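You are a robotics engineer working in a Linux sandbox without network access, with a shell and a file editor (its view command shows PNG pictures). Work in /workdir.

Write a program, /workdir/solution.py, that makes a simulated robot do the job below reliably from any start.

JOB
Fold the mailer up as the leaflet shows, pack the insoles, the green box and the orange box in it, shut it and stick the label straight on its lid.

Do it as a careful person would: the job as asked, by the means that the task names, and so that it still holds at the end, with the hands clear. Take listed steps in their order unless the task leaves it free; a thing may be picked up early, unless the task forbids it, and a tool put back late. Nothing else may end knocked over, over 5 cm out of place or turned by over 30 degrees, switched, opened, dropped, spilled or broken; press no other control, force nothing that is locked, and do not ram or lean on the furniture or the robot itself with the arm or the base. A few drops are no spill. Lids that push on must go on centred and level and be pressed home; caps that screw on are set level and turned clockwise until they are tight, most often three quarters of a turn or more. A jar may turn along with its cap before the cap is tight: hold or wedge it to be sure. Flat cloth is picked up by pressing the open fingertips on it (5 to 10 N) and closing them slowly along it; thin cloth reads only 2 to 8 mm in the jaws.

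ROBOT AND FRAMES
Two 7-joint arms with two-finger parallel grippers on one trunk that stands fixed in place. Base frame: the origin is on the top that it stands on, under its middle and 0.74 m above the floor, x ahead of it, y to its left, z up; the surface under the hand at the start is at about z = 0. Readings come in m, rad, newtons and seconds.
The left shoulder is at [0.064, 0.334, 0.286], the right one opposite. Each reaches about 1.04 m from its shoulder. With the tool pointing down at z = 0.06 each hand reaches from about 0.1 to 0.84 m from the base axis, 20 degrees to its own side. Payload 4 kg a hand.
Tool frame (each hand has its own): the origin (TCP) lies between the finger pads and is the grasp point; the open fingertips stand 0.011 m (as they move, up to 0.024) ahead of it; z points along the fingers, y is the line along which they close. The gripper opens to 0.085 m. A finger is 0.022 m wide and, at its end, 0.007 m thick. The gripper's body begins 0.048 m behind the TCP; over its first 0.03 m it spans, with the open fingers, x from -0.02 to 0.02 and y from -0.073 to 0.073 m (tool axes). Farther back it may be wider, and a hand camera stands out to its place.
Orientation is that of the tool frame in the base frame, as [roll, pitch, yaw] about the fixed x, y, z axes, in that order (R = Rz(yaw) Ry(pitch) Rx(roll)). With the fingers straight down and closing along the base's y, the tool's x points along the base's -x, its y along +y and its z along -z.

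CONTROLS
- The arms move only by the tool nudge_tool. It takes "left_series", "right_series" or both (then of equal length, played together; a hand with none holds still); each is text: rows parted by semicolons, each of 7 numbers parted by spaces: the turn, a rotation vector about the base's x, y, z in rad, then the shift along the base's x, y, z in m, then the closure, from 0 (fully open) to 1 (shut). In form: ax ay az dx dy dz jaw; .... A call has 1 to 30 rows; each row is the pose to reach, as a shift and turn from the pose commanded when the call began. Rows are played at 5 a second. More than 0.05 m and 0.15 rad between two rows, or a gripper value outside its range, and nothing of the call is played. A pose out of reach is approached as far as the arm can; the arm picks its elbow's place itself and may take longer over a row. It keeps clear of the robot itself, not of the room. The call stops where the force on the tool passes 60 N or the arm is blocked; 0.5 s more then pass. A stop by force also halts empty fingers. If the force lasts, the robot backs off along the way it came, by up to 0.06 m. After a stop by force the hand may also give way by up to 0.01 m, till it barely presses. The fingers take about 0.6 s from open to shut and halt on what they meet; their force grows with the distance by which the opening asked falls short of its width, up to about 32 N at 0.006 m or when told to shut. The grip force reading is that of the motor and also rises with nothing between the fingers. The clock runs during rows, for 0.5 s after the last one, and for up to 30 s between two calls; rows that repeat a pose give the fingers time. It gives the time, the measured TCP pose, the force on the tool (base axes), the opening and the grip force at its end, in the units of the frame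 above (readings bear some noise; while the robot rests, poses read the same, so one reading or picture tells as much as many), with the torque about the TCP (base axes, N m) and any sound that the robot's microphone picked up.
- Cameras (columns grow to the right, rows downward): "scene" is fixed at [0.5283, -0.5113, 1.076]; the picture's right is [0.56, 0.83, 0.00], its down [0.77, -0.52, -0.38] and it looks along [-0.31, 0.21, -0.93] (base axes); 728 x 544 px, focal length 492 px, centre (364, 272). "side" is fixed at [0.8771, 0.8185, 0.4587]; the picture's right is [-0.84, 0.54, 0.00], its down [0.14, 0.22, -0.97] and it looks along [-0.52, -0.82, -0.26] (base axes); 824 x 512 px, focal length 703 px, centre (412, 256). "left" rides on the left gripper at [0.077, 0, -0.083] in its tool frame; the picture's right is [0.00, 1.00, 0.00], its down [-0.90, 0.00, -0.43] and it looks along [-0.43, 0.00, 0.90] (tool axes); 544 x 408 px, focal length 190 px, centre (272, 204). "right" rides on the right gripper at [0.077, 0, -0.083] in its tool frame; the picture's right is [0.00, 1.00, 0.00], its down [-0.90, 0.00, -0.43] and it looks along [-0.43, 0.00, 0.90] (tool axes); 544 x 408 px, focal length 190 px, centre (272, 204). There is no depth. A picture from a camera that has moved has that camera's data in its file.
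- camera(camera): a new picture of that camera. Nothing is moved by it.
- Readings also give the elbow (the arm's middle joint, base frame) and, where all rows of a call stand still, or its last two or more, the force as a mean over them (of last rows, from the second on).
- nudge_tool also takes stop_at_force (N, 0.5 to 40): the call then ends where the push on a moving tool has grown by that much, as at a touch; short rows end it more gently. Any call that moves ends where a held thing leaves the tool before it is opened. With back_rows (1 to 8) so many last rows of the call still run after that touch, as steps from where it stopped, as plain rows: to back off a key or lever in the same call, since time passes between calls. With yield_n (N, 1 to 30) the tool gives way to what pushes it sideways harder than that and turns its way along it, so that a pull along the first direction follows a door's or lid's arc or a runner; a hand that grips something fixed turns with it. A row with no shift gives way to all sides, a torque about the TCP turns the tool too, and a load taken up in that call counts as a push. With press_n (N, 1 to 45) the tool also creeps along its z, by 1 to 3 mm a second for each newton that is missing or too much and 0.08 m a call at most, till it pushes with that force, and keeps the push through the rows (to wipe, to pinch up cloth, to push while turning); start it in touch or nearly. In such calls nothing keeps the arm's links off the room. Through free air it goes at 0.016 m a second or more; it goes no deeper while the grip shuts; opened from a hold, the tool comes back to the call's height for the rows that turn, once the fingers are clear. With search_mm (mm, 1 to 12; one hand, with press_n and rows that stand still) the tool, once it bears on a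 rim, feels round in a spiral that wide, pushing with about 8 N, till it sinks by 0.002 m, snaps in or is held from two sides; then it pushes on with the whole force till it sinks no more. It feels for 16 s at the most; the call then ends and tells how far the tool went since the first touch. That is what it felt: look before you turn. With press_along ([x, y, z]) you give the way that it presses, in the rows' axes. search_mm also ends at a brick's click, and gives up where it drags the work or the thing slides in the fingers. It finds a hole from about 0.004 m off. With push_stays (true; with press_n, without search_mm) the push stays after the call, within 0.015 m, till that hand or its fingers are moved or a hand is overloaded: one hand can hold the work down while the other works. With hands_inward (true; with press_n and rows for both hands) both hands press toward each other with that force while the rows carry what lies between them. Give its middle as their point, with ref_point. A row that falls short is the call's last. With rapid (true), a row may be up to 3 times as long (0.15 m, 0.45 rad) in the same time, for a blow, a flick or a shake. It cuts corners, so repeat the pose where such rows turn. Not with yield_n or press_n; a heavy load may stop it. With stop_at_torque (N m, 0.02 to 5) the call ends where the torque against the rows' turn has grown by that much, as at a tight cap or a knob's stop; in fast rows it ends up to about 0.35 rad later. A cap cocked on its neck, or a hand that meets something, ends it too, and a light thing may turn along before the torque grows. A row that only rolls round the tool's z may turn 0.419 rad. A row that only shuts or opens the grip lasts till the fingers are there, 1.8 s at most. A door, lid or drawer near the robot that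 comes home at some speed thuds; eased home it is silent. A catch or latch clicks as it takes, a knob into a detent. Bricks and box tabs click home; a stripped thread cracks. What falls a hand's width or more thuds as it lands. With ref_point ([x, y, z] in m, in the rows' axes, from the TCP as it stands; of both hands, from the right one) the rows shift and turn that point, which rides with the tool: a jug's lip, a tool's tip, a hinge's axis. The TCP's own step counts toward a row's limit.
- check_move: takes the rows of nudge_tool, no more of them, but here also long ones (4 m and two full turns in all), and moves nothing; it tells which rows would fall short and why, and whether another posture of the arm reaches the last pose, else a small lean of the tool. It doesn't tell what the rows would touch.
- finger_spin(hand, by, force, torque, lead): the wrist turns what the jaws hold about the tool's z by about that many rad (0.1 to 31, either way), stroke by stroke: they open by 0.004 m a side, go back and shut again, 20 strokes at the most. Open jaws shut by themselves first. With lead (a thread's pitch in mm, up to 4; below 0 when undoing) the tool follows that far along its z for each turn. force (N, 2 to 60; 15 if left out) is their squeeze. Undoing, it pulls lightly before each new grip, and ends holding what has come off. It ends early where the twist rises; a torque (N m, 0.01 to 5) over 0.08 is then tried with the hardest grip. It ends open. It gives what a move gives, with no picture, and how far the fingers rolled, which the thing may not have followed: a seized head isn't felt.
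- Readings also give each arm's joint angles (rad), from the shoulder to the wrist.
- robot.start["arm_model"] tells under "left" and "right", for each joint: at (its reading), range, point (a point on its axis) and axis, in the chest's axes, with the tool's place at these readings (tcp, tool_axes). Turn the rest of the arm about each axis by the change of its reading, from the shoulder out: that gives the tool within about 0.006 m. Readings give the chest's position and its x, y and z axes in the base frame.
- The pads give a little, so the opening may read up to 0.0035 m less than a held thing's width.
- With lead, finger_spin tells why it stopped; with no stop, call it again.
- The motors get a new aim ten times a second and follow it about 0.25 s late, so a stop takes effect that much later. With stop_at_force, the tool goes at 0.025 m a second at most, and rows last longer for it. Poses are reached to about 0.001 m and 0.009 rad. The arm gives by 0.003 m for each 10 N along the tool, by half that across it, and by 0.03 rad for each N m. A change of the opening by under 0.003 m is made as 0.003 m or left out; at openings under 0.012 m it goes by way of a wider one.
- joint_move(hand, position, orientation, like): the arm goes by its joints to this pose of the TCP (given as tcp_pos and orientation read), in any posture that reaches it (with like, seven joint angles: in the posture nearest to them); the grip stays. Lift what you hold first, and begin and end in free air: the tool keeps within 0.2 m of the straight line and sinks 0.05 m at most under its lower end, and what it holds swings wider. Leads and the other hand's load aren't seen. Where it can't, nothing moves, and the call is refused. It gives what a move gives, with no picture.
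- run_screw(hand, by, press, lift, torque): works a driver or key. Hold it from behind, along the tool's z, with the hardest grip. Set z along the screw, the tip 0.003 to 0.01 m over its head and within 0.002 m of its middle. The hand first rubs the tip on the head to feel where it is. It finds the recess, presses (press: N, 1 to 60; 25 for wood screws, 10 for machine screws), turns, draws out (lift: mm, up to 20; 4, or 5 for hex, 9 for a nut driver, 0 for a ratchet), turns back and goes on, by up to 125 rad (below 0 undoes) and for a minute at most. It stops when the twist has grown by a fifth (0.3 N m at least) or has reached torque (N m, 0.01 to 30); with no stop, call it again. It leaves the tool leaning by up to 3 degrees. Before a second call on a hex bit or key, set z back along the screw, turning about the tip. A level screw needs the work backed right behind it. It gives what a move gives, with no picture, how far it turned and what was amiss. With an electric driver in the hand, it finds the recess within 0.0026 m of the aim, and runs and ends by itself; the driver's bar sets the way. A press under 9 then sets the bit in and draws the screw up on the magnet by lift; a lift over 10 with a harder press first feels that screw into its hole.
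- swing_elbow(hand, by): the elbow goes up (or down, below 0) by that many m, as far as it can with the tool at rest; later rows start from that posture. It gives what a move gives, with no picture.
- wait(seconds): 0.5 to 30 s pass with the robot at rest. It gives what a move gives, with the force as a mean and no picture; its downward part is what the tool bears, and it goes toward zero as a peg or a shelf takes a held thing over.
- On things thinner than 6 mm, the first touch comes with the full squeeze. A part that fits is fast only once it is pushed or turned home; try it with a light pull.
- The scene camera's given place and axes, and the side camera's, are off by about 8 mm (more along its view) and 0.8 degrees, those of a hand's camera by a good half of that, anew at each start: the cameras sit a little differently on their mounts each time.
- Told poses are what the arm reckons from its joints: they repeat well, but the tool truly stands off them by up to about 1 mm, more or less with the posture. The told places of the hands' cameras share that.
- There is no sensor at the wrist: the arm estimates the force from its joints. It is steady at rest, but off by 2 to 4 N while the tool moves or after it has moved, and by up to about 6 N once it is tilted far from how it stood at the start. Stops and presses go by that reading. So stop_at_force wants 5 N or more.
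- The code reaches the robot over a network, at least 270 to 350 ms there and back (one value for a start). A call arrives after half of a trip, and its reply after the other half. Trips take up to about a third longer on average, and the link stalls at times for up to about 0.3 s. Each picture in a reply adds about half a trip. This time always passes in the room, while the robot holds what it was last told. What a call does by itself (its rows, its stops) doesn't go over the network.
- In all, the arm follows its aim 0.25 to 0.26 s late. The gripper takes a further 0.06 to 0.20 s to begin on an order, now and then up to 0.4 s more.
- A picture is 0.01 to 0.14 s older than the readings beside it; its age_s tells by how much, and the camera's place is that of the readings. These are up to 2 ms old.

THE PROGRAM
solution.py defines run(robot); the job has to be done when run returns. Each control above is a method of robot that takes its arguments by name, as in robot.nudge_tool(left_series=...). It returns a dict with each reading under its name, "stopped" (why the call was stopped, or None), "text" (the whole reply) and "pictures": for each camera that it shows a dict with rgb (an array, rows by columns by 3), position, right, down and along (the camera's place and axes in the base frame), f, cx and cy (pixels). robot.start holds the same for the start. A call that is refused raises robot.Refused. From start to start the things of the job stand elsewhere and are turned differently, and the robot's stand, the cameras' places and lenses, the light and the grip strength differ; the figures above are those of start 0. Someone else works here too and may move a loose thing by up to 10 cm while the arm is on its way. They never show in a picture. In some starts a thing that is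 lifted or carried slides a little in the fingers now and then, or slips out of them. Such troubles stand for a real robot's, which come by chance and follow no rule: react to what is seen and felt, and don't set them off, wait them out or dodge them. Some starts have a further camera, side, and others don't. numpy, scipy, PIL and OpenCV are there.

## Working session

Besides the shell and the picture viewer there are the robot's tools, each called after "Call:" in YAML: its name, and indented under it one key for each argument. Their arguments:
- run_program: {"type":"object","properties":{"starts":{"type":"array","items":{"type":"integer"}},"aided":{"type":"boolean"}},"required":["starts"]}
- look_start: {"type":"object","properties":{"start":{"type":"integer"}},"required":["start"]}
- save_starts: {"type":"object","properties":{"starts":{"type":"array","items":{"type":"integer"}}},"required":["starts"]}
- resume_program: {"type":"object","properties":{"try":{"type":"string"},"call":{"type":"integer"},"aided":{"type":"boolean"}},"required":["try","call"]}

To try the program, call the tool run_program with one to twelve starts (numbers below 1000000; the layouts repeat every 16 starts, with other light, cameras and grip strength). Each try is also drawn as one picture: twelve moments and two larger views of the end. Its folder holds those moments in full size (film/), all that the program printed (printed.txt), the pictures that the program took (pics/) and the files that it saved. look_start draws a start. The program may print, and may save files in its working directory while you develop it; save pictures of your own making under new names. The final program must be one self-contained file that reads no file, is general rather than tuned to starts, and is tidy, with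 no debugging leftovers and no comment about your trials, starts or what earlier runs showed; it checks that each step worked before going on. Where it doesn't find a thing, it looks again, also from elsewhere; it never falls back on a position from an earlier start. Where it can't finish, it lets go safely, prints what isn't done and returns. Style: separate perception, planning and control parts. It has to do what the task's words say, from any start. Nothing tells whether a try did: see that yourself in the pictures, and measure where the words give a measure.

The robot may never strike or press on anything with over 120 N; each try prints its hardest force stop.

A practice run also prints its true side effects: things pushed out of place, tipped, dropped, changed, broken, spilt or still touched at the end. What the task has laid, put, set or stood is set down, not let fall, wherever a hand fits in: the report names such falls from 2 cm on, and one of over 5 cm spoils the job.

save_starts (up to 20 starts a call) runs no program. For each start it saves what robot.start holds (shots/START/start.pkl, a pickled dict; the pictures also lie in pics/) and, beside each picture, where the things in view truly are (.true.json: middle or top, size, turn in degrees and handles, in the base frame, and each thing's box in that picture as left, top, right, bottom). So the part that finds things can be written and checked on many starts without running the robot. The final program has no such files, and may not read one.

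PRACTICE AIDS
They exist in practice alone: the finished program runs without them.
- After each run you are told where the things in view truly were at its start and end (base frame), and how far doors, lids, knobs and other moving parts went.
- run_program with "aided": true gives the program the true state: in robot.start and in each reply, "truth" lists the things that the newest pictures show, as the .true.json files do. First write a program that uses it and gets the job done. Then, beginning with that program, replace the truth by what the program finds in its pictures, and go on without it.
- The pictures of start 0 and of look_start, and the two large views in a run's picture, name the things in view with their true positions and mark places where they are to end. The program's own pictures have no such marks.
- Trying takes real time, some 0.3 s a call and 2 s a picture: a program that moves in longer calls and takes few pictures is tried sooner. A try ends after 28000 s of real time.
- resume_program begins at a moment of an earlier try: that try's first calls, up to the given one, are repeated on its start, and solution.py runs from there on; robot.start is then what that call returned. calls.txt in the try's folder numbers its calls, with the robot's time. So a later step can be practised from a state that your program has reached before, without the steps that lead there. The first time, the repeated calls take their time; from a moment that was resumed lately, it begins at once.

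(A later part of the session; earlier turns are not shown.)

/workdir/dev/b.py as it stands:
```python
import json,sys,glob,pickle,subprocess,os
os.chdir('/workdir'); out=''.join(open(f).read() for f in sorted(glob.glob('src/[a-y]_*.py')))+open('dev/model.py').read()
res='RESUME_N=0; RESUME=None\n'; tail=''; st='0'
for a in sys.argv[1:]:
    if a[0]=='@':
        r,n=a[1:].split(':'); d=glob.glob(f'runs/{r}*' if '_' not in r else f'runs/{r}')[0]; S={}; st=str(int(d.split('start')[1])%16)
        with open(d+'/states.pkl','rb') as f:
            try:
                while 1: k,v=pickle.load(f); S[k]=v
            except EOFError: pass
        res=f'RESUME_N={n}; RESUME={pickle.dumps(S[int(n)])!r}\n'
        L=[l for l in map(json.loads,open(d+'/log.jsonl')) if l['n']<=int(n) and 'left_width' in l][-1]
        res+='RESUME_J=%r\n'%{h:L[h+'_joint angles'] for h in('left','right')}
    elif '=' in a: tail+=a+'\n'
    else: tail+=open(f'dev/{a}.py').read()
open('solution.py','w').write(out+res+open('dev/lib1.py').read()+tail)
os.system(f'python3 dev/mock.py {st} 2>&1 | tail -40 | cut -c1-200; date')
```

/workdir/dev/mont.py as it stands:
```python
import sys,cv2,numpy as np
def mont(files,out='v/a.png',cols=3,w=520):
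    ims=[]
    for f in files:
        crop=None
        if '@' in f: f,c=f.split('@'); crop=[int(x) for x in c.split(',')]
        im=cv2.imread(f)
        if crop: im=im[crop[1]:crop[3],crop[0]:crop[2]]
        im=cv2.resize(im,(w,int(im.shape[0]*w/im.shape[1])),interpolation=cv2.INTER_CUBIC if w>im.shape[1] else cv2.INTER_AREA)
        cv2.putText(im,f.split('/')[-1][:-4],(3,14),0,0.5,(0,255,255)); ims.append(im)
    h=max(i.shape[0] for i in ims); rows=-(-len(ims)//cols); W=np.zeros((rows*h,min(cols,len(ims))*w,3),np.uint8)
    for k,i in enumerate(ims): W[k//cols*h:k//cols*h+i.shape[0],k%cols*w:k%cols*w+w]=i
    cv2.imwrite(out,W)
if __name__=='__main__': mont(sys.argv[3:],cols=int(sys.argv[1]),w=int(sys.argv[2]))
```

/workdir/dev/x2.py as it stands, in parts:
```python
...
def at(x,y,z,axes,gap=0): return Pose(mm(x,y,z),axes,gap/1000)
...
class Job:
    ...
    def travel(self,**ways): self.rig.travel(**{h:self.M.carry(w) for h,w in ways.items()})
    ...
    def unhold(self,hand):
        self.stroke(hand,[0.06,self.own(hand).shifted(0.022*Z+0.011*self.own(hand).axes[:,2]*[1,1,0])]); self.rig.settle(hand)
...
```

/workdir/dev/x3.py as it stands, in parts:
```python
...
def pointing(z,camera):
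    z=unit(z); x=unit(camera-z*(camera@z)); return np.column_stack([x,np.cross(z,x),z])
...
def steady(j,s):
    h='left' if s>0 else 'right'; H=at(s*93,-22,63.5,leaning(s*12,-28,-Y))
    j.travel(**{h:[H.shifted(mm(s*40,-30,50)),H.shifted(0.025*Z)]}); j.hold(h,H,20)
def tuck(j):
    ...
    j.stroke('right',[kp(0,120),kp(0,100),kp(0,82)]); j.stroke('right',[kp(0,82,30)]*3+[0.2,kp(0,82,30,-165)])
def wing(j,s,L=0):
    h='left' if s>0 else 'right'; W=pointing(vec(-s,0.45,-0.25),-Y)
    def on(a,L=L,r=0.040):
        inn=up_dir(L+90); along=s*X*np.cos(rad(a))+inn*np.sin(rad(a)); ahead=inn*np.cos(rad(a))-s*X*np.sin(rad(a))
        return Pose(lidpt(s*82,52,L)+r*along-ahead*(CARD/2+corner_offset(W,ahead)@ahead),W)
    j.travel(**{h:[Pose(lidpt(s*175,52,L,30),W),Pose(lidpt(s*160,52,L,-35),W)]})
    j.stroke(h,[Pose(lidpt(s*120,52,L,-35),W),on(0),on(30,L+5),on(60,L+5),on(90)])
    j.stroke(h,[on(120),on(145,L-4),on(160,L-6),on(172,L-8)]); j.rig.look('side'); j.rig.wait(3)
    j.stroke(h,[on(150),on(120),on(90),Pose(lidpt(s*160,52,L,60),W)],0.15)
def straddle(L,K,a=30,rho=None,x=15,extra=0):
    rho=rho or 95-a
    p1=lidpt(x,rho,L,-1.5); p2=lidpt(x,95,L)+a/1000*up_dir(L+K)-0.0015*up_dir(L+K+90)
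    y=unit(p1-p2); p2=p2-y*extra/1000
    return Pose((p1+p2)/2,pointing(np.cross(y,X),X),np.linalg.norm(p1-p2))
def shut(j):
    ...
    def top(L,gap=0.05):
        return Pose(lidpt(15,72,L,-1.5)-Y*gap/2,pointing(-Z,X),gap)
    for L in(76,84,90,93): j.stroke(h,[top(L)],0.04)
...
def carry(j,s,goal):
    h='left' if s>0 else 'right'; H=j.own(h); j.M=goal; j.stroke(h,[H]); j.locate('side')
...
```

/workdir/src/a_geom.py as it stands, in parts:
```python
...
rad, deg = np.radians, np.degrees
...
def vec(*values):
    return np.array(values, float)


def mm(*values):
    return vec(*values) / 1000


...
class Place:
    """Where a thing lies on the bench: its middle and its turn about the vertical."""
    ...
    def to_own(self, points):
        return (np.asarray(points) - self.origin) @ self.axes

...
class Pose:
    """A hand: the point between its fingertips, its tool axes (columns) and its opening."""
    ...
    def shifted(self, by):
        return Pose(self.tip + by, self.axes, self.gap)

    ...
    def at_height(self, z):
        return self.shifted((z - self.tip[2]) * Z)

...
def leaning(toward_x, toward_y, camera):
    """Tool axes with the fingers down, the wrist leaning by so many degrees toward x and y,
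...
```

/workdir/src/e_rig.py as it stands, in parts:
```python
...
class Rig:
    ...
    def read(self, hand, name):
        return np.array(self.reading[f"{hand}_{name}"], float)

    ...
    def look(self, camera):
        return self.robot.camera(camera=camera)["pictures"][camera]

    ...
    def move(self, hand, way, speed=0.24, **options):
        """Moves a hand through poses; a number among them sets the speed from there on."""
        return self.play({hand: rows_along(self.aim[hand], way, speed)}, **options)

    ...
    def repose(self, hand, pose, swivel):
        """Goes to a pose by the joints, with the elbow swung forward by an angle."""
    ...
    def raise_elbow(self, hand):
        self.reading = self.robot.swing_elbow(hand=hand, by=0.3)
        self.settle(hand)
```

View /workdir/v/a.png

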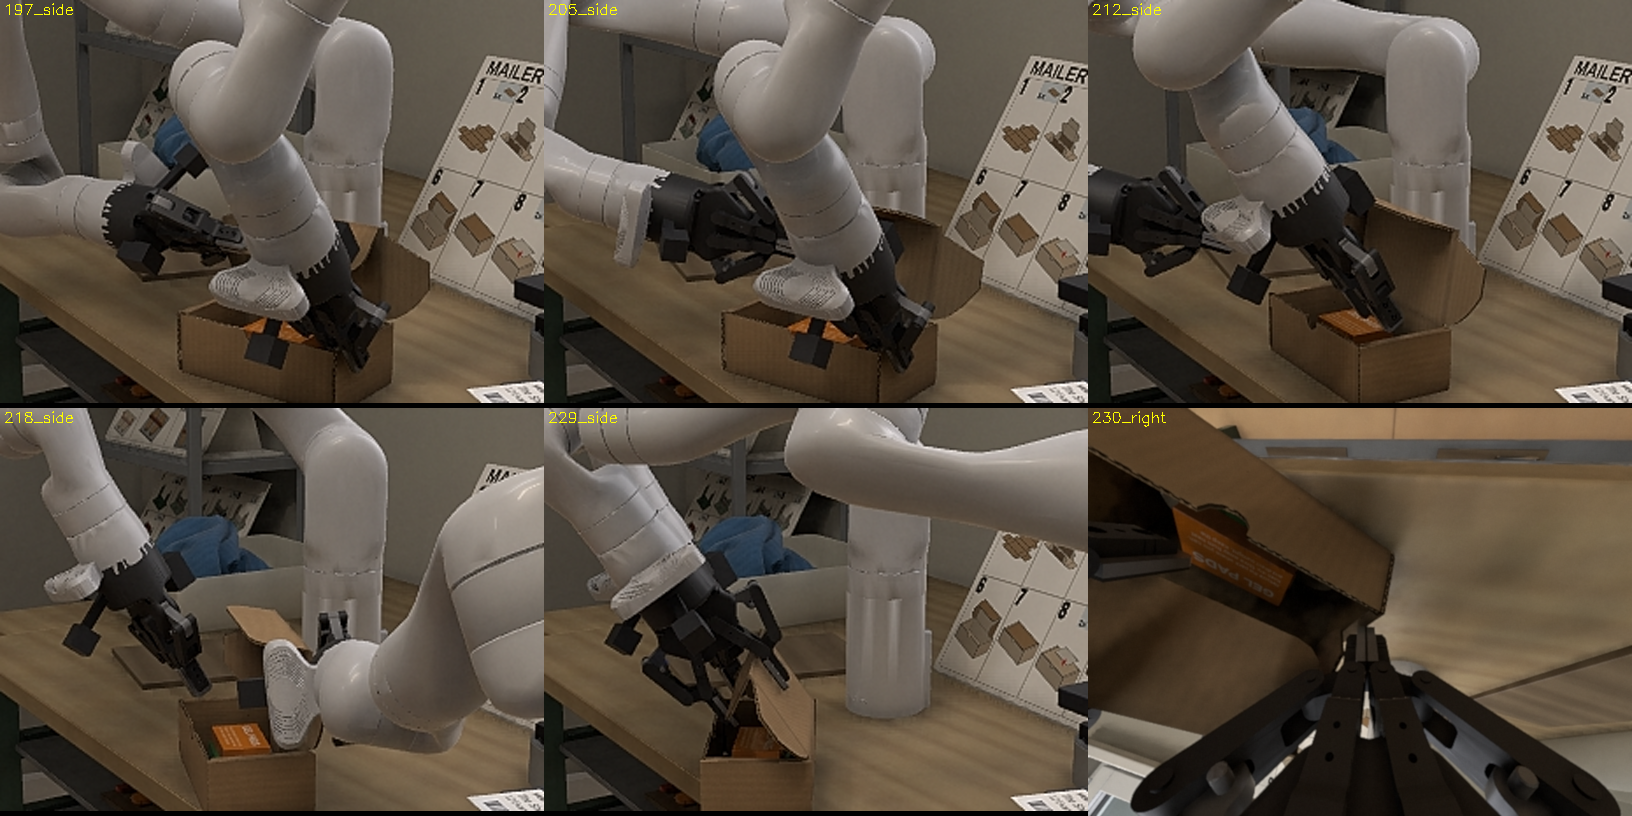

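View /workdir/runs/048_start0/film.png

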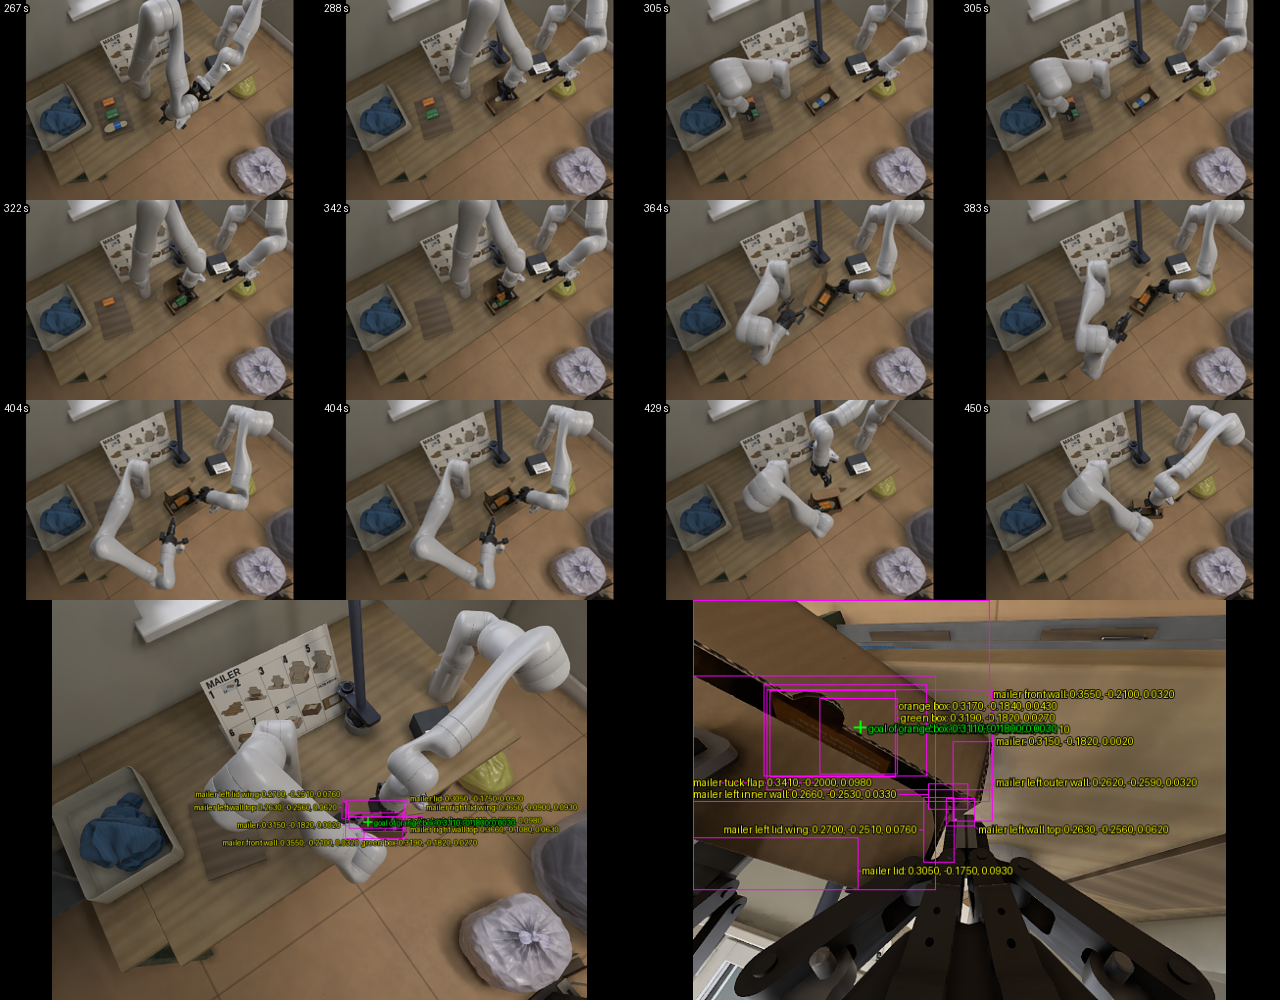

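```bash
cd /workdir && sed -i 's/H=at(s\*93,-22,63.5,leaning(s\*12,-28,-Y))/H=at(s*94,-10,63.5,leaning(s*16,-25,-Y))/; s/j.hold(h,H,20)/j.hold(h,H,27)/; s/def wing(j,s,L=0)/def wing(j,s,L=-8)/; s/on(172,L-8)\])/on(172,L-4)])/; s/x=15,extra/x=0,extra/; s/at(15,/at(0,/g; s/lidpt(15,/lidpt(0,/' dev/x3.py && python3 dev/b.py x2 x3 @048:163 'DO="j.travel(left=[at(170,-60,120,leaning(20,-35,-Y))]); wall(j,-1); wing(j,1); unwall(j,-1); steady(j,-1); shut(j)"'
```

```text
mock ok, t 51
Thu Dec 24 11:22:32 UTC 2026
```

Call:
resume_program:
  try: "048_start0"
  call: 163
  aided: true

```text
start 0: the program ran to its end; ended at 457 s after 28 calls; force stops 1, the hardest at 62 N; side effects: order box lid is still touched; order box flap is still touched; order box left roll is still touched; picture: runs/049_start0/film.png
truly, at the start (base frame, m): mailer middle [0.221, -0.22, 0.002], turned 96.0 degrees; insoles middle [0.16, -0.588, 0.017], turned -103.0 degrees; mailer inside top [0.217, -0.221, 0.003], turned 96.0 degrees; green box middle [0.081, -0.571, 0.017], turned -103.0 degrees; orange box middle [-0.002, -0.552, 0.017], turned -103.0 degrees; label middle [0.225, 0.164, 0.075], turned 73.0 degrees; work t-shirt middle [-0.052, -0.832, 0.048], its own corners (two of the hem, then the upper outer ends) [[-0.061, -0.738, 0.008], [-0.033, -0.842, 0.006], [-0.181, -0.751, 0.016], [0.007, -0.763, 0.005]], the middle of its top edge [-0.085, -0.942, 0.008], 12% lying open; mailer right front ear middle [0.288, -0.102, 0.002], turned to -0.0 degrees (shut 90.0, open 0.0); laundry tub middle [-0.075, -0.84, 0.043], turned -180.0 degrees; mailer right inner wall middle [0.202, -0.03, 0.002], turned to -0.0 degrees (shut 90.0, open 0.0); mailer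 right wall top middle [0.206, -0.063, 0.002], turned to -0.0 degrees (shut 90.0, open 0.0); mailer right outer wall middle [0.209, -0.097, 0.002], turned to -0.0 degrees (shut 90.0, open 0.0); mailer front wall middle [0.3, -0.212, 0.002], turned to 0.0 degrees (shut 90.0, open 0.0); label feeder middle [0.178, 0.179, 0.038], turned 73.0 degrees; goods board middle [0.086, -0.572, 0.005], turned -103.0 degrees; mailer right back ear middle [0.133, -0.117, 0.002], turned to 0.0 degrees (shut 90.0, open 0.0)
truly, at the end (base frame, m): mailer middle [0.311, -0.19, 0.002], turned 64.0 degrees; insoles middle [0.311, -0.189, 0.012], turned 72.0 degrees; mailer inside top [0.308, -0.188, 0.003], turned 64.0 degrees; green box middle [0.313, -0.189, 0.028], turned 64.0 degrees; orange box middle [0.312, -0.191, 0.044], turned 66.0 degrees; label middle [0.225, 0.164, 0.075], turned 73.0 degrees; mailer lid middle [0.273, -0.172, 0.11], turned to 4.7 degrees (shut 90.0, open 0.0); mailer tuck flap middle [0.299, -0.185, 0.146], turned to 108.4 degrees (shut 90.0, open 0.0); mailer left wall top middle [0.272, -0.272, 0.062], turned to 90.8 degrees (shut 90.0, open 0.0); mailer left lid wing middle [0.255, -0.259, 0.107], turned to 80.9 degrees (shut 90.0, open 0.0); mailer left outer wall middle [0.271, -0.275, 0.032], turned to 89.8 degrees (shut 90.0, open 0.0); mailer left inner wall middle [0.274, -0.268, 0.033], turned to 88.5 degrees (shut 90.0, open 0.0); mailer right lid wing middle [0.327, -0.109, 0.108], turned to 94.9 degrees (shut 90.0, open 0.0); mailer back wall middle [0.268, -0.169, 0.033], turned to 91.3 degrees (shut 90.0, open 0.0); mailer right wall top middle [0.35, -0.109, 0.064], turned to 89.6 degrees (shut 90.0, open 0.0); mailer front wall middle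 [0.355, -0.211, 0.032], turned to 90.1 degrees (shut 90.0, open 0.0)
truly, parts that move: mailer right front ear turns from 90 (shut) to 0 (open) degrees: -0 at the start, -0 to -0 on the way, -0 at the end; mailer right inner wall turns from 90 (shut) to 0 (open) degrees: -0 at the start, -0 to 88.9 on the way, 88.9 at the end; mailer right wall top turns from 90 (shut) to 0 (open) degrees: -0 at the start, -0 to 92 on the way, 89.6 at the end; mailer right outer wall turns from 90 (shut) to 0 (open) degrees: -0 at the start, -0 to 90.3 on the way, 89.5 at the end; mailer front wall turns from 90 (shut) to 0 (open) degrees: 0 at the start, 0 to 90.1 on the way, 90.1 at the end; mailer right back ear turns from 90 (shut) to 0 (open) degrees: 0 at the start, 0 to 0 on the way, 0 at the end; mailer left wall top turns from 90 (shut) to 0 (open) degrees: 91.7 at the start, 90.4 to 92 on the way, 90.8 at the end; mailer left front ear turns from 90 (shut) to 0 (open) degrees: 89.4 at the start, 89.4 to 91.2 on the way, 91.2 at the end
[164] travel t406 M(255,-180,2|88|0) O+=90 T+=90 I+=89 Ef-=89 Eb-=89 O-=90 T-=91 I-=88 W-=90 
[165] travel t409 F=90 L=-8 K=80 
[166] wall t412 B=89 |r F(-1,-0,4) e(0,-0,-0) |r w9.6 
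[168] wing t418 M(256,-179,4|88|1) W+=87 |l F(4,1,1) e(-0,1,-0) 
[169] wing t419 M(254,-180,2|89|0) L=-13 W+=165 
[172] wing t426 W+=95 
[173] unwall t428 |r w36.4 
[175] travel t430 L=-9 
[176] hold t432 |r F(1,3,22) e(0,1,7) 
[177] hold t433 |r F(0,4,29) e(1,2,8) 
[180] shut t442 M(273,-180,2|80|0) L=11 |l F(4,10,6) e(1,6,2) |l w81.1 |r F(-3,-3,27) e(-0,-3,8) 
[181] shut t444 M(275,-180,2|78|0) B=91 L=6 K=101 |l w60.8 
[182] shut t446 M(277,-180,2|78|0) L=10 K=111 |l w58.0 
[183] shut t448 M(293,-183,2|70|0) K=134 |l F(8,21,17) e(-1,11,9) |r F(-5,-12,25) e(-0,-8,8) 
[184] shut t449 M(303,-186,1|64|0) K=146 Ef-=91 Eb-=91 |l F(9,32,36) e(-4,15,18) |l w54.3 |r F(-6,-18,24) e(-0,-10,8) 
[187] shut t452 M(307,-188,1|62|0) K=115 W-=89 |l w72.0 
[188] shut t454 L=7 K=100 |l F(10,16,29) e(-0,4,15) |l w72.3 
[189] shut t455 |l F(14,20,42) e(-2,6,24) 
[190] shut t456 K=103 W-=87 |l F(16,23,50) e(-2,6,30) |l w73.3 
  STOP 191 stopped in row 1 (left hand): the force on the tool passed its limit at 62 N (the readings are from after the stop); the commanded pose is now the measured one
TROUBLE stopped in row 1 (left hand): the force on the tool passed its limit at 62 N (the readings are from after the stop); the commanded pose is now the measured one
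[191] end t457 M(311,-190,2|64|0) F=90 B=91 L=5 K=109 T+=90 W+=95 O-=90 T-=91 I-=88 W-=81 |l F(2,4,3) e(0,0,0) |l w69.9 |r F(-1,-3,4) e(0,0,0)
```

```bash
cd /workdir && sed -i 's/H=at(s\*94,-10,63.5,leaning(s\*16,-25,-Y))/H=at(s*99,-10,61,leaning(s*19,-15,s*X))/' dev/x3.py && python3 dev/b.py x2 x3 @049:174 'DO="steady(j,-1); shut(j)"'
```

```text
mock ok, t 31
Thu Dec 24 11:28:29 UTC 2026
```

Call:
resume_program:
  try: "049_start0"
  call: 174
  aided: true

```text
start 0: the program ran to its end; ended at 467 s after 22 calls; force stops 0; side effects: order box left roll is still touched; picture: runs/050_start0/film.png
truly, at the start (base frame, m): mailer middle [0.221, -0.22, 0.002], turned 96.0 degrees; insoles middle [0.16, -0.588, 0.017], turned -103.0 degrees; mailer inside top [0.217, -0.221, 0.003], turned 96.0 degrees; green box middle [0.081, -0.571, 0.017], turned -103.0 degrees; orange box middle [-0.002, -0.552, 0.017], turned -103.0 degrees; label middle [0.225, 0.164, 0.075], turned 73.0 degrees; work t-shirt middle [-0.052, -0.832, 0.048], its own corners (two of the hem, then the upper outer ends) [[-0.061, -0.738, 0.008], [-0.033, -0.842, 0.006], [-0.181, -0.751, 0.016], [0.007, -0.763, 0.005]], the middle of its top edge [-0.085, -0.942, 0.008], 12% lying open; mailer right front ear middle [0.288, -0.102, 0.002], turned to -0.0 degrees (shut 90.0, open 0.0); laundry tub middle [-0.075, -0.84, 0.043], turned -180.0 degrees; mailer right inner wall middle [0.202, -0.03, 0.002], turned to -0.0 degrees (shut 90.0, open 0.0); mailer right wall top middle [0.206, -0.063, 0.002], turned to -0.0 degrees (shut 90.0, open 0.0); mailer right outer wall middle [0.209, -0.097, 0.002], turned to -0.0 degrees (shut 90.0, open 0.0); mailer front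 wall middle [0.3, -0.212, 0.002], turned to 0.0 degrees (shut 90.0, open 0.0); label feeder middle [0.178, 0.179, 0.038], turned 73.0 degrees; goods board middle [0.086, -0.572, 0.005], turned -103.0 degrees; mailer right back ear middle [0.133, -0.117, 0.002], turned to 0.0 degrees (shut 90.0, open 0.0)
truly, at the end (base frame, m): label middle [0.225, 0.164, 0.075], turned 73.0 degrees; mailer left wall top middle [0.254, -0.268, 0.063], turned to 90.4 degrees (shut 90.0, open 0.0); mailer left lid wing middle [0.253, -0.26, 0.039], turned to 90.4 degrees (shut 90.0, open 0.0); mailer left outer wall middle [0.253, -0.272, 0.032], turned to 89.6 degrees (shut 90.0, open 0.0); mailer left inner wall middle [0.254, -0.265, 0.033], turned to 88.9 degrees (shut 90.0, open 0.0); mailer lid middle [0.261, -0.178, 0.061], turned to 90.5 degrees (shut 90.0, open 0.0); mailer tuck flap middle [0.307, -0.182, 0.033], turned to 89.2 degrees (shut 90.0, open 0.0); mailer front wall middle [0.31, -0.182, 0.032], turned to 89.2 degrees (shut 90.0, open 0.0); mailer right wall top middle [0.268, -0.089, 0.063], turned to 89.8 degrees (shut 90.0, open 0.0); mailer back wall middle [0.213, -0.175, 0.032], turned to 91.2 degrees (shut 90.0, open 0.0); mailer right lid wing middle [0.266, -0.099, 0.039], turned to 94.9 degrees (shut 90.0, open 0.0); mailer right inner wall middle [0.268, -0.092, 0.033], turned to 89.5 degrees (shut 90.0, open 0.0); mailer right outer wall middle [0.268, -0.085, 0.032], turned to 89.5 degrees (shut 90.0, open 0.0); clamp nut middle [0.206, -0.39, -0.184], turned 0.0 degrees; lay-up jig middle [0.09, -0.21, -0.169], turned 90.0 degrees; left-foot press block middle [0.154, -0.465, -0.185], turned -180.0 degrees
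truly, parts that move: mailer right front ear turns from 90 (shut) to 0 (open) degrees: -0 at the start, -0 to -0 on the way, -0 at the end; mailer right inner wall turns from 90 (shut) to 0 (open) degrees: -0 at the start, -0 to 89.5 on the way, 89.5 at the end; mailer right wall top turns from 90 (shut) to 0 (open) degrees: -0 at the start, -0 to 90.5 on the way, 89.8 at the end; mailer right outer wall turns from 90 (shut) to 0 (open) degrees: -0 at the start, -0 to 89.6 on the way, 89.5 at the end; mailer front wall turns from 90 (shut) to 0 (open) degrees: 0 at the start, 0 to 90.1 on the way, 89.2 at the end; mailer right back ear turns from 90 (shut) to 0 (open) degrees: 0 at the start, 0 to 0 on the way, 0 at the end; mailer right lid wing turns from 90 (shut) to 0 (open) degrees: 1.2 at the start, 1.2 to 164.9 on the way, 94.9 at the end; mailer left wall top turns from 90 (shut) to 0 (open) degrees: 91.4 at the start, 90.4 to 92 on the way, 90.4 at the end
[175] travel t432 M(254,-179,2|88|0) L=-9 K=80 O+=90 T+=90 I+=89 W+=95 Ef-=89 O-=90 T-=90 I-=89 W-=90 
[176] hold t434 F=90 |r F(2,-0,16) e(-1,0,4) 
[177] hold t435 M(255,-180,4|88|2) |r F(1,2,33) e(-1,1,9) 
[178] travel t440 B=89 
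[180] shut t444 M(257,-179,4|87|2) L=30 |l F(0,4,1) e(0,0,0) |l w80.9 
[181] shut t446 B=91 L=34 K=95 |l w49.9 
[182] shut t447 M(258,-179,2|87|1) L=40 K=117 |l w36.4 
[183] shut t450 L=53 
  STOP 184 stopped in row 1 (left hand): the held thing left the tool; the commanded pose is now the measured one
[184] shut t451 |l w35.9 |r F(0,-1,6) e(0,0,0) 
[185] shut t453 L=64 K=114 
[188] shut t455 K=107 |l w59.5 
[189] shut t458 M(261,-179,2|85|0) L=73 K=103 
[190] shut t459 L=82 K=97 
[191] shut t460 L=89 K=91 
[192] shut t461 L=92 K=88 
[196] end t466 M(261,-179,2|85|0) F=89 B=91 L=90 K=89 T+=90 I+=90 W+=95 O-=90 T-=90 I-=89 W-=90 |r F(-0,-1,5) e(-0,1,-0)
```

```bash
cd /workdir
cat >> dev/x3.py <<'E'
def label0(j,tilt=20):
    rig=j.rig; t=j.s.truth['label']; P=Place(*t['centre'][:2],rad(t['yaw'])); h='left'
    j.unhold('right')
    rig.travel(left=P.carry([at(0,10,150,leaning(0,-25,-Y),60)]),right=j.M.carry([at(-200,-20,130,leaning(-20,-15,-X))])); rig.look(h)
    W=pointing(vec(0,np.cos(rad(tilt)),-np.sin(rad(tilt))),-X)
    rig.travel(left=P.carry([at(0,-70,110,W,40),at(0,-55,75,W,30)])); rig.raise_elbow(h); rig.look(h); rig.look('side')
def label1(j,tilt=20):
    rig=j.rig; t=j.s.truth['label']; P=Place(*t['centre'][:2],rad(t['yaw'])); h='left'
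    W=pointing(vec(0,np.cos(rad(tilt)),-np.sin(rad(tilt))),-X)
    def go(way,v):
        rig.move(h,P.carry(way),v); rig.look(h); t=j.s.truth['label']; print(P.to_own(t['centre']),t)
    go([at(0,-21,74,W,30),at(0,-21,74,W,15),at(0,-21,74,W,0),at(0,-21,74,W,0)],0.05)
    go([at(0,-31,77,W)],0.02)
    go([at(0,-55,82,W)],0.02)
    go([at(0,-85,110,W)],0.05); rig.look('side')
E
python3 dev/b.py x2 x3 @050:196 'DO="label0(j); label1(j)"'; JV=left python3 dev/mock.py 0 2>&1 | tail
```

```text
JOINT left ['label0:639'] j 6 -0.25 j6 1.53
FLIPPED left
mock ok, t 19
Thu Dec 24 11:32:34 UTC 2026
['label0:637'] [-0.24  1.1  -1.67  2.04 -2.47 -1.49  1.69]
JOINT left ['label0:639'] j 6 -0.25 j6 1.53
['label0:639'] [ 0.    1.93 -1.84  1.26 -2.36 -2.26  3.26]
FLIPPED left
['go:644'] [ 0.49  1.16 -0.    1.43 -0.19  1.77  1.46]
['go:644'] [ 0.49  1.16 -0.    1.39 -0.19  1.8   1.46]
['go:644'] [ 0.48  1.19  0.    1.29 -0.19  1.88  1.45]
['go:644'] [ 0.48  1.19  0.    1.16 -0.19  2.01  1.43]
mock ok, t 19
```

```bash
cd /workdir && python3 - <<'E'
s=open('dev/x3.py').read()
s=s.replace("""    rig.travel(left=P.carry([at(0,10,150,leaning(0,-25,-Y),60)]),right=j.M.carry([at(-200,-20,130,leaning(-20,-15,-X))])); rig.look(h)
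""","""    rig.travel(left=[rig.aim[h].at_height(0.2).shifted(0.1*Y)],right=j.M.carry([at(-200,-20,130,leaning(-20,-15,-X))]))
    rig.repose(h,P.carry([at(20,-30,170,leaning(0,-30,-X),60)])[0],0); rig.look(h)
""")
open('dev/x3.py','w').write(s)
E
python3 dev/b.py x2 x3 @050:196 'DO="label0(j); label1(j)"'; JV=left python3 dev/mock.py 0 2>&1 | tail
```

```text
mock ok, t 20
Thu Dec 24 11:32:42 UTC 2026
['label0:637'] [ 0.47  0.67 -0.98  1.5  -2.57 -1.27  0.08]
['label0:640'] [ 0.48  1.2  -0.02  1.28 -0.18  1.87  1.44]
['go:645'] [ 0.49  1.16 -0.    1.43 -0.19  1.77  1.46]
['go:645'] [ 0.49  1.16 -0.    1.39 -0.19  1.8   1.46]
['go:645'] [ 0.48  1.19  0.    1.29 -0.19  1.88  1.45]
['go:645'] [ 0.48  1.19  0.    1.16 -0.19  2.01  1.43]
mock ok, t 20
```

Call:
resume_program:
  try: "050_start0"
  call: 196
  aided: true

```text
start 0: the program ran to its end; ended at 496 s after 17 calls; force stops 0; side effects: order label is still touched; picture: runs/051_start0/film.png
truly, at the start (base frame, m): mailer middle [0.221, -0.22, 0.002], turned 96.0 degrees; insoles middle [0.16, -0.588, 0.017], turned -103.0 degrees; mailer inside top [0.217, -0.221, 0.003], turned 96.0 degrees; green box middle [0.081, -0.571, 0.017], turned -103.0 degrees; orange box middle [-0.002, -0.552, 0.017], turned -103.0 degrees; label middle [0.225, 0.164, 0.075], turned 73.0 degrees; work t-shirt middle [-0.052, -0.832, 0.048], its own corners (two of the hem, then the upper outer ends) [[-0.061, -0.738, 0.008], [-0.033, -0.842, 0.006], [-0.181, -0.751, 0.016], [0.007, -0.763, 0.005]], the middle of its top edge [-0.085, -0.942, 0.008], 12% lying open; mailer right front ear middle [0.288, -0.102, 0.002], turned to -0.0 degrees (shut 90.0, open 0.0); laundry tub middle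 [-0.075, -0.84, 0.043], turned -180.0 degrees; mailer right inner wall middle [0.202, -0.03, 0.002], turned to -0.0 degrees (shut 90.0, open 0.0); mailer right wall top middle [0.206, -0.063, 0.002], turned to -0.0 degrees (shut 90.0, open 0.0); mailer right outer wall middle [0.209, -0.097, 0.002], turned to -0.0 degrees (shut 90.0, open 0.0); mailer front wall middle [0.3, -0.212, 0.002], turned to 0.0 degrees (shut 90.0, open 0.0); label feeder middle [0.178, 0.179, 0.038], turned 73.0 degrees; goods board middle [0.086, -0.572, 0.005], turned -103.0 degrees; mailer right back ear middle [0.133, -0.117, 0.002], turned to 0.0 degrees (shut 90.0, open 0.0)
truly, at the end (base frame, m): label middle [0.287, 0.146, 0.102], turned 73.0 degrees; label feeder middle [0.25, 0.157, 0.051], turned 73.0 degrees; mailer left wall top middle [0.254, -0.268, 0.063], turned to 90.4 degrees (shut 90.0, open 0.0); mailer left outer wall middle [0.253, -0.272, 0.032], turned to 89.5 degrees (shut 90.0, open 0.0); mailer left lid wing middle [0.253, -0.26, 0.039], turned to 90.4 degrees (shut 90.0, open 0.0); mailer lid middle [0.261, -0.178, 0.061], turned to 90.2 degrees (shut 90.0, open 0.0); mailer right wall top middle [0.268, -0.089, 0.063], turned to 89.8 degrees (shut 90.0, open 0.0); mailer tuck flap middle [0.307, -0.182, 0.033], turned to 89.4 degrees (shut 90.0, open 0.0); mailer right outer wall middle [0.268, -0.085, 0.032], turned to 89.5 degrees (shut 90.0, open 0.0); mailer front wall middle [0.31, -0.182, 0.032], turned to 89.2 degrees (shut 90.0, open 0.0); mailer right inner wall middle [0.268, -0.092, 0.033], turned to 89.5 degrees (shut 90.0, open 0.0); goods board middle [0.086, -0.572, 0.005], turned -103.0 degrees; clamp nut middle [0.206, -0.39, -0.184],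 turned 0.0 degrees; right-foot press block middle [0.154, 0.045, -0.185], turned 0.0 degrees; clamp nut middle [0.206, -0.03, -0.184], turned 0.0 degrees; left-foot press block middle [0.154, -0.465, -0.185], turned -180.0 degrees
truly, parts that move: mailer right front ear turns from 90 (shut) to 0 (open) degrees: -0 at the start, -0 to -0 on the way, -0 at the end; mailer right inner wall turns from 90 (shut) to 0 (open) degrees: -0 at the start, -0 to 89.5 on the way, 89.5 at the end; mailer right wall top turns from 90 (shut) to 0 (open) degrees: -0 at the start, -0 to 90.2 on the way, 89.8 at the end; mailer right outer wall turns from 90 (shut) to 0 (open) degrees: -0 at the start, -0 to 89.5 on the way, 89.5 at the end; mailer front wall turns from 90 (shut) to 0 (open) degrees: 0 at the start, 0 to 90.1 on the way, 89.2 at the end; mailer right back ear turns from 90 (shut) to 0 (open) degrees: 0 at the start, 0 to 0 on the way, 0 at the end; mailer left wall top turns from 90 (shut) to 0 (open) degrees: 90.4 at the start, 90.4 to 90.4 on the way, 90.4 at the end; mailer left lid wing turns from 90 (shut) to 0 (open) degrees: 90.5 at the start, 90.4 to 90.5 on the way, 90.4 at the end
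[197] unhold t468 M(261,-178,2|85|0) F=89 B=91 L=90 K=89 T+=90 W+=95 Ef-=89 O-=90 T-=90 I-=89 W-=90 
[198] travel t470 O+=90 I+=90 
[205] go t488 |l F(2,2,10) e(0,1,4) 
[0.    0.    0.079] {'name': 'label', 'centre': [0.225, 0.164, 0.079], 'size': [0.1, 0.066, 0.0], 'yaw': 73.0, 'tilt': 0, 'foot_top_z': [0.075, 0.083]}
[207] go t490 |l F(3,16,1) e(1,7,0) 
[-0.0001 -0.0032  0.078 ] {'name': 'label', 'centre': [0.228, 0.163, 0.078], 'size': [0.1, 0.066, 0.0], 'yaw': 73.0, 'tilt': 2, 'foot_top_z': [0.074, 0.082]}
[209] go t493 |l F(2,10,-6) e(1,4,-3) 
[ 0.0011 -0.031   0.079 ] {'name': 'label', 'centre': [0.255, 0.156, 0.079], 'size': [0.1, 0.066, 0.0], 'yaw': 73.0, 'tilt': 0, 'foot_top_z': [0.075, 0.083]}
[211] go t495 |l F(3,4,-11) e(0,1,-3) 
[ 0.0009 -0.0646  0.102 ] {'name': 'label', 'centre': [0.287, 0.146, 0.102], 'size': [0.1, 0.066, 0.0], 'yaw': 73.0, 'tilt': 15, 'foot_top_z': [0.092, 0.112]}
[213] end t495 M(261,-178,2|85|0) F=89 L=90 K=89 O+=90 T+=90 I+=90 Ef-=89 O-=90 T-=90 W-=90 |l F(3,4,-11) e(0,1,-3)
```

```bash
cd /workdir && P=runs/051_start0/pics; ls $P; python3 dev/mont.py 3 544 $(ls $P/*left.png) $(for f in $(ls $P/*side.png); do echo $f@480,250,700,415; done)
```

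```text
252_left.json
252_left.png
257_left.json
257_left.png
260_left.json
260_left.png
261_side.json
261_side.png
263_left.json
263_left.png
265_left.json
265_left.png
267_left.json
267_left.png
269_left.json
269_left.png
270_side.json
270_side.png
```

View /workdir/v/a.png

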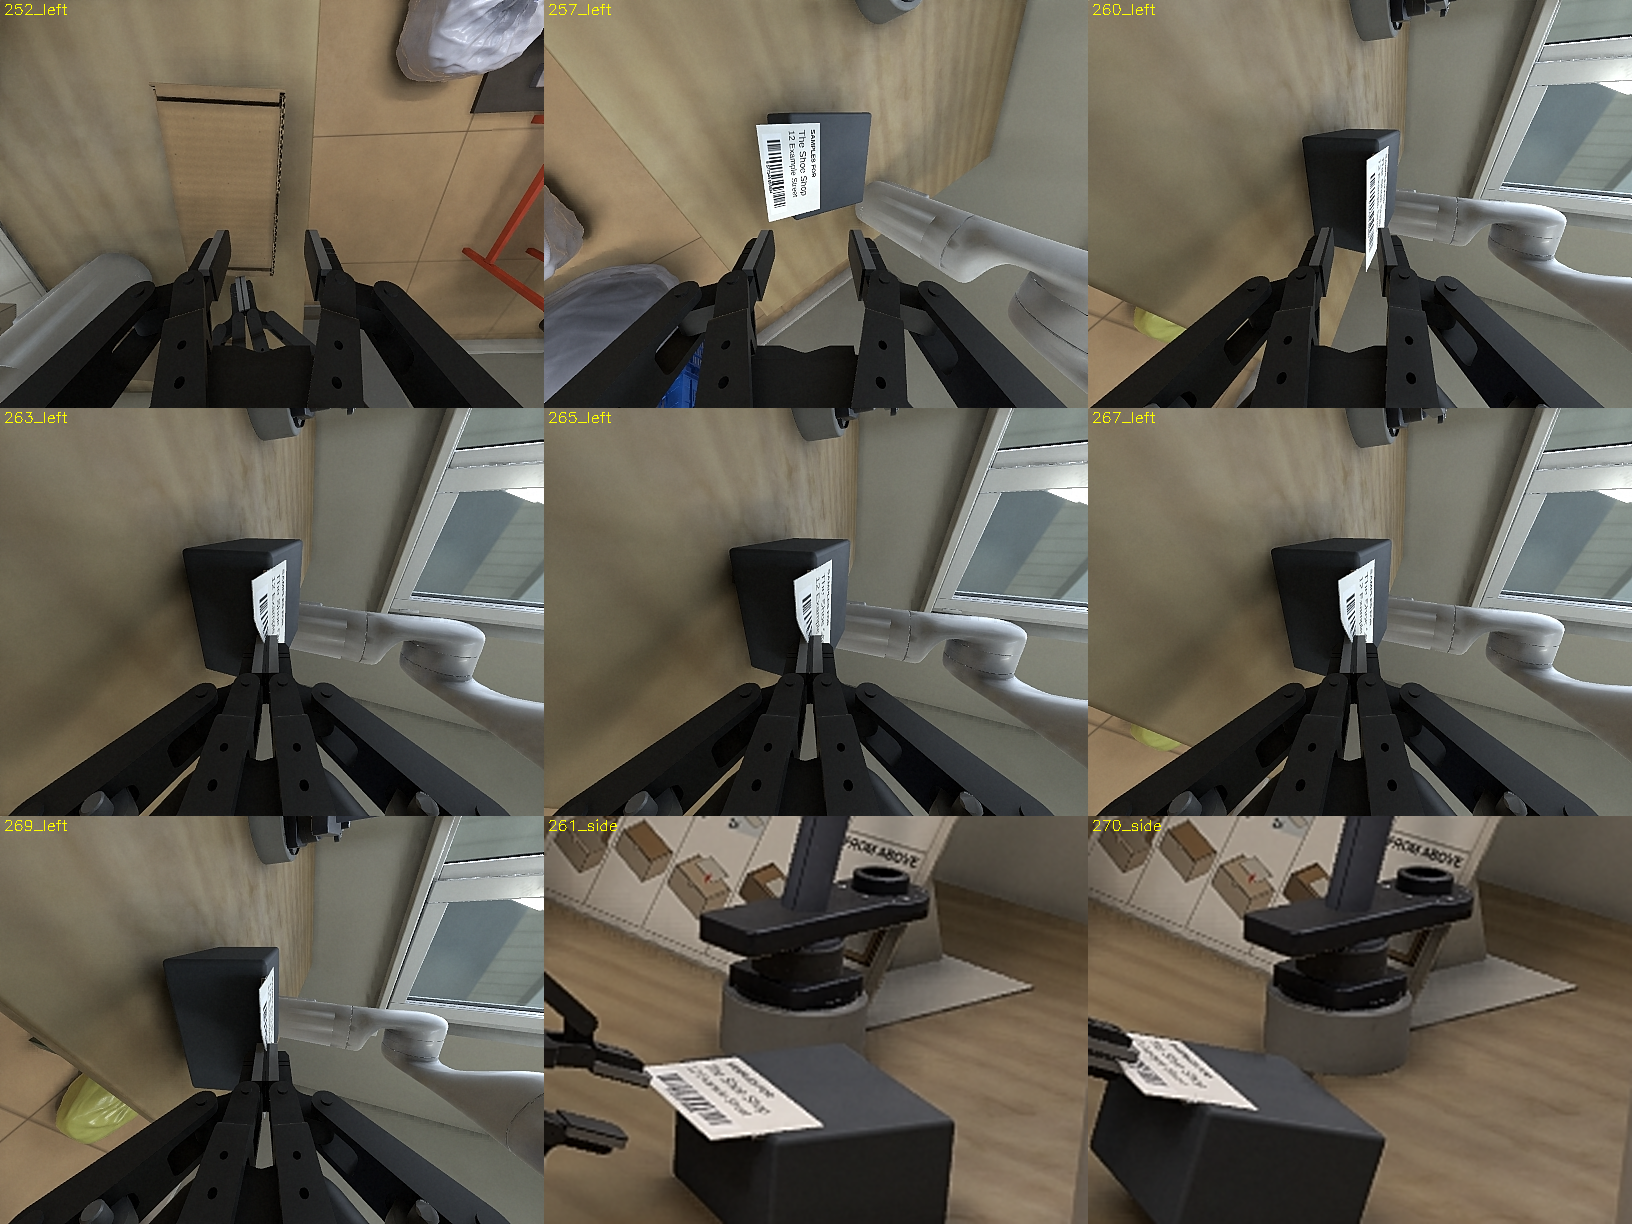

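```bash
cd /workdir && python3 - <<'E'
s=open('dev/x3.py').read()
a=s.index('def label1')
s=s[:a]+'''def label1(j,tilt=20):
    rig=j.rig; t=j.s.truth['label']; P=Place(*t['centre'][:2],rad(t['yaw'])); h='left'
    def pe(a,p,gap=0):
        z=vec(0,np.cos(rad(a)),-np.sin(rad(a)))
        return Pose(mm(0,-11+p,75.5)-z*(10+p)/1000,pointing(z,-X),gap/1000)
    def go(way,v):
        rig.move(h,P.carry(way),v); rig.look(h); t=j.s.truth['label']; print(P.to_own(t['centre']),t['tilt'],t['foot_top_z'],j.s.truth['label feeder']['centre'],rig.read(h,'force')@P.axes)
    print(rig.read(h,'force')@P.axes)
    go([pe(20,0,30),pe(20,0,15),pe(20,0),pe(20,0)],0.05)
    go([pe(40,0)],0.02)
    for a,p in((42,6),(45,12),(45,20),(45,30),(45,44),(45,60)): go([pe(a,p)],0.02)
    go([pe(20,0).shifted(mm(0,-20,60))],0.05); rig.look('side')
'''
open('dev/x3.py','w').write(s)
E
python3 dev/b.py x2 x3 @051:204 'DO="label1(j)"'
```

```text
mock ok, t 14
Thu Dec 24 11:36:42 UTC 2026
```

Call:
resume_program:
  try: "051_start0"
  call: 204
  aided: true

```text
start 0: the program ran to its end; ended at 503 s after 19 calls; force stops 0; side effects: order label is still touched; picture: runs/052_start0/film.png
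truly, at the start (base frame, m): mailer middle [0.221, -0.22, 0.002], turned 96.0 degrees; insoles middle [0.16, -0.588, 0.017], turned -103.0 degrees; mailer inside top [0.217, -0.221, 0.003], turned 96.0 degrees; green box middle [0.081, -0.571, 0.017], turned -103.0 degrees; orange box middle [-0.002, -0.552, 0.017], turned -103.0 degrees; label middle [0.225, 0.164, 0.075], turned 73.0 degrees; work t-shirt middle [-0.052, -0.832, 0.048], its own corners (two of the hem, then the upper outer ends) [[-0.061, -0.738, 0.008], [-0.033, -0.842, 0.006], [-0.181, -0.751, 0.016], [0.007, -0.763, 0.005]], the middle of its top edge [-0.085, -0.942, 0.008], 12% lying open; mailer right front ear middle [0.288, -0.102, 0.002], turned to -0.0 degrees (shut 90.0, open 0.0); laundry tub middle [-0.075, -0.84, 0.043], turned -180.0 degrees; mailer right inner wall middle [0.202, -0.03, 0.002], turned to -0.0 degrees (shut 90.0, open 0.0); mailer right wall top middle [0.206, -0.063, 0.002], turned to -0.0 degrees (shut 90.0, open 0.0); mailer right outer wall middle [0.209, -0.097, 0.002], turned to -0.0 degrees (shut 90.0, open 0.0); mailer front wall middle [0.3, -0.212, 0.002], turned to 0.0 degrees (shut 90.0, open 0.0); label feeder middle [0.178, 0.179, 0.038], turned 73.0 degrees; goods board middle [0.086, -0.572, 0.005], turned -103.0 degrees; mailer right back ear middle [0.133, -0.117, 0.002], turned to 0.0 degrees (shut 90.0, open 0.0)
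truly, at the end (base frame, m): label middle [0.247, 0.158, 0.125], turned 74.0 degrees; label feeder middle [0.229, 0.164, 0.065], turned 74.0 degrees; mailer left wall top middle [0.254, -0.268, 0.063], turned to 90.4 degrees (shut 90.0, open 0.0); mailer left outer wall middle [0.253, -0.272, 0.032], turned to 89.5 degrees (shut 90.0, open 0.0); mailer left lid wing middle [0.253, -0.26, 0.039], turned to 90.4 degrees (shut 90.0, open 0.0); mailer lid middle [0.261, -0.178, 0.061], turned to 90.2 degrees (shut 90.0, open 0.0); mailer tuck flap middle [0.307, -0.182, 0.033], turned to 89.4 degrees (shut 90.0, open 0.0); mailer front wall middle [0.31, -0.182, 0.032], turned to 89.2 degrees (shut 90.0, open 0.0); mailer right wall top middle [0.268, -0.089, 0.063], turned to 89.8 degrees (shut 90.0, open 0.0); mailer right outer wall middle [0.268, -0.085, 0.032], turned to 89.5 degrees (shut 90.0, open 0.0); mailer right inner wall middle [0.268, -0.092, 0.033], turned to 89.5 degrees (shut 90.0, open 0.0); goods board middle [0.086, -0.572, 0.005], turned -103.0 degrees; clamp nut middle [0.206, -0.39, -0.184], turned 0.0 degrees; left-foot press block middle [0.154, -0.465, -0.185], turned -180.0 degrees; right-foot press block middle [0.154, 0.045, -0.185], turned 0.0 degrees; clamp nut middle [0.206, -0.03, -0.184], turned 0.0 degrees
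truly, parts that move: mailer right front ear turns from 90 (shut) to 0 (open) degrees: -0 at the start, -0 to -0 on the way, -0 at the end; mailer right inner wall turns from 90 (shut) to 0 (open) degrees: -0 at the start, -0 to 89.5 on the way, 89.5 at the end; mailer right wall top turns from 90 (shut) to 0 (open) degrees: -0 at the start, -0 to 89.8 on the way, 89.8 at the end; mailer right outer wall turns from 90 (shut) to 0 (open) degrees: -0 at the start, -0 to 89.5 on the way, 89.5 at the end; mailer front wall turns from 90 (shut) to 0 (open) degrees: 0 at the start, 0 to 89.2 on the way, 89.2 at the end; mailer right back ear turns from 90 (shut) to 0 (open) degrees: 0 at the start, 0 to 0 on the way, 0 at the end; mailer left wall top turns from 90 (shut) to 0 (open) degrees: 90.4 at the start, 90.4 to 90.4 on the way, 90.4 at the end; mailer left lid wing turns from 90 (shut) to 0 (open) degrees: 90.4 at the start, 90.4 to 90.4 on the way, 90.4 at the end
[1.0519 0.3216 1.6   ]
[205] go t487 M(261,-178,2|85|0) F=89 B=91 L=90 K=89 O+=90 T+=90 I+=90 W+=95 O-=90 T-=90 I-=89 W-=90 
[0.    0.    0.079] 0 [0.075, 0.083] [0.178, 0.179, 0.038] [0.5019 1.0946 3.    ]
[0.    0.    0.083] 0 [0.075, 0.09] [0.178, 0.179, 0.038] [-1.2353 -0.064   1.    ]
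[209] go t491 |l F(-3,-1,-6) e(-0,-1,-3) 
[0.001  0.0003 0.084 ] 0 [0.076, 0.092] [0.177, 0.179, 0.038] [-2.4517 -1.8998 -6.5   ]
[0.001  0.0035 0.088 ] 3 [0.079, 0.098] [0.176, 0.18, 0.04] [-0.279   0.2284 -8.5   ]
[0.0008 0.0076 0.092 ] 5 [0.082, 0.103] [0.174, 0.18, 0.043] [ 0.3265  1.6684 -9.2   ]
[215] go t496 |l F(2,8,-14) e(1,3,-2) 
[0.0002 0.0095 0.1   ] 10 [0.088, 0.112] [0.175, 0.18, 0.048] [  0.5671   8.7481 -14.1   ]
[0.001  0.0139 0.107 ] 16 [0.093, 0.121] [0.176, 0.18, 0.052] [  0.2674   5.6239 -13.9   ]
[0.0008 0.018  0.116 ] 23 [0.099, 0.132] [0.178, 0.179, 0.058] [  0.48     5.2706 -14.    ]
[221] go t502 |l F(2,3,-16) e(-0,-1,-5) |l w1.3 
[ 0.0007 -0.0228  0.124 ] 34 [0.105, 0.143] [0.228, 0.164, 0.064] [  1.7341   3.5627 -16.    ]
[223] end t502 M(261,-178,2|85|0) F=89 L=90 O+=90 T+=90 O-=90 T-=90 W-=90 |l F(2,3,-16) e(-0,-1,-5)
```

```bash
cd /workdir && P=runs/052_start0/pics; python3 dev/mont.py 4 400 $(for f in $(ls $P/*left.png|head -8); do echo $f@200,130,340,270; done) $(for f in $(ls $P/*side.png); do echo $f@440,230,660,450; done) runs/051_start0/pics/257_left.png@200,100,340,240 runs/051_start0/pics/260_left.png@200,130,340,270 runs/051_start0/pics/263_left.png@200,130,340,270; grep '"n": 209' runs/052_start0/log.jsonl | python3 -c "import json,sys; print(json.loads(sys.stdin.readline())['text'][:1500])"
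```

```text
t: 490.6
left_tcp_pos: [0.2593, 0.1536, 0.0997]
left_orientation: [2.314, 0.002, -1.866]
left_force: [1.1, -2.9, -6.5]
left_ft_torque: [-0.22, -0.54, -0.31]
left_width: 0.0005
left_finger_force: 24.7
left_joint angles: [0.503, 0.826, -0.035, 1.731, -0.152, 1.398, 1.421]
left_elbow: [0.334, 0.1859, 0.571]
right_tcp_pos: [0.2698, -0.3885, 0.1515]
right_orientation: [2.861, 0.33, -1.74]
right_force: [0.0, -0.9, 1.6]
right_ft_torque: [0.02, 0.14, -0.13]
right_width: 0.0
right_finger_force: 23.5
right_joint angles: [-0.724, 0.342, -0.223, 2.162, -0.154, 1.03, -1.087]
right_elbow: [0.1608, -0.4271, 0.6831]
left joints allow a turn about the tool's z of: [3.142, -5.411]
chest position: [0.0002, 0.0001, 0.2859]
chest axes: [[1.0, 0.0, -0.0001], [0.0, 1.0, 0.0], [0.0001, 0.0, 1.0]]
```

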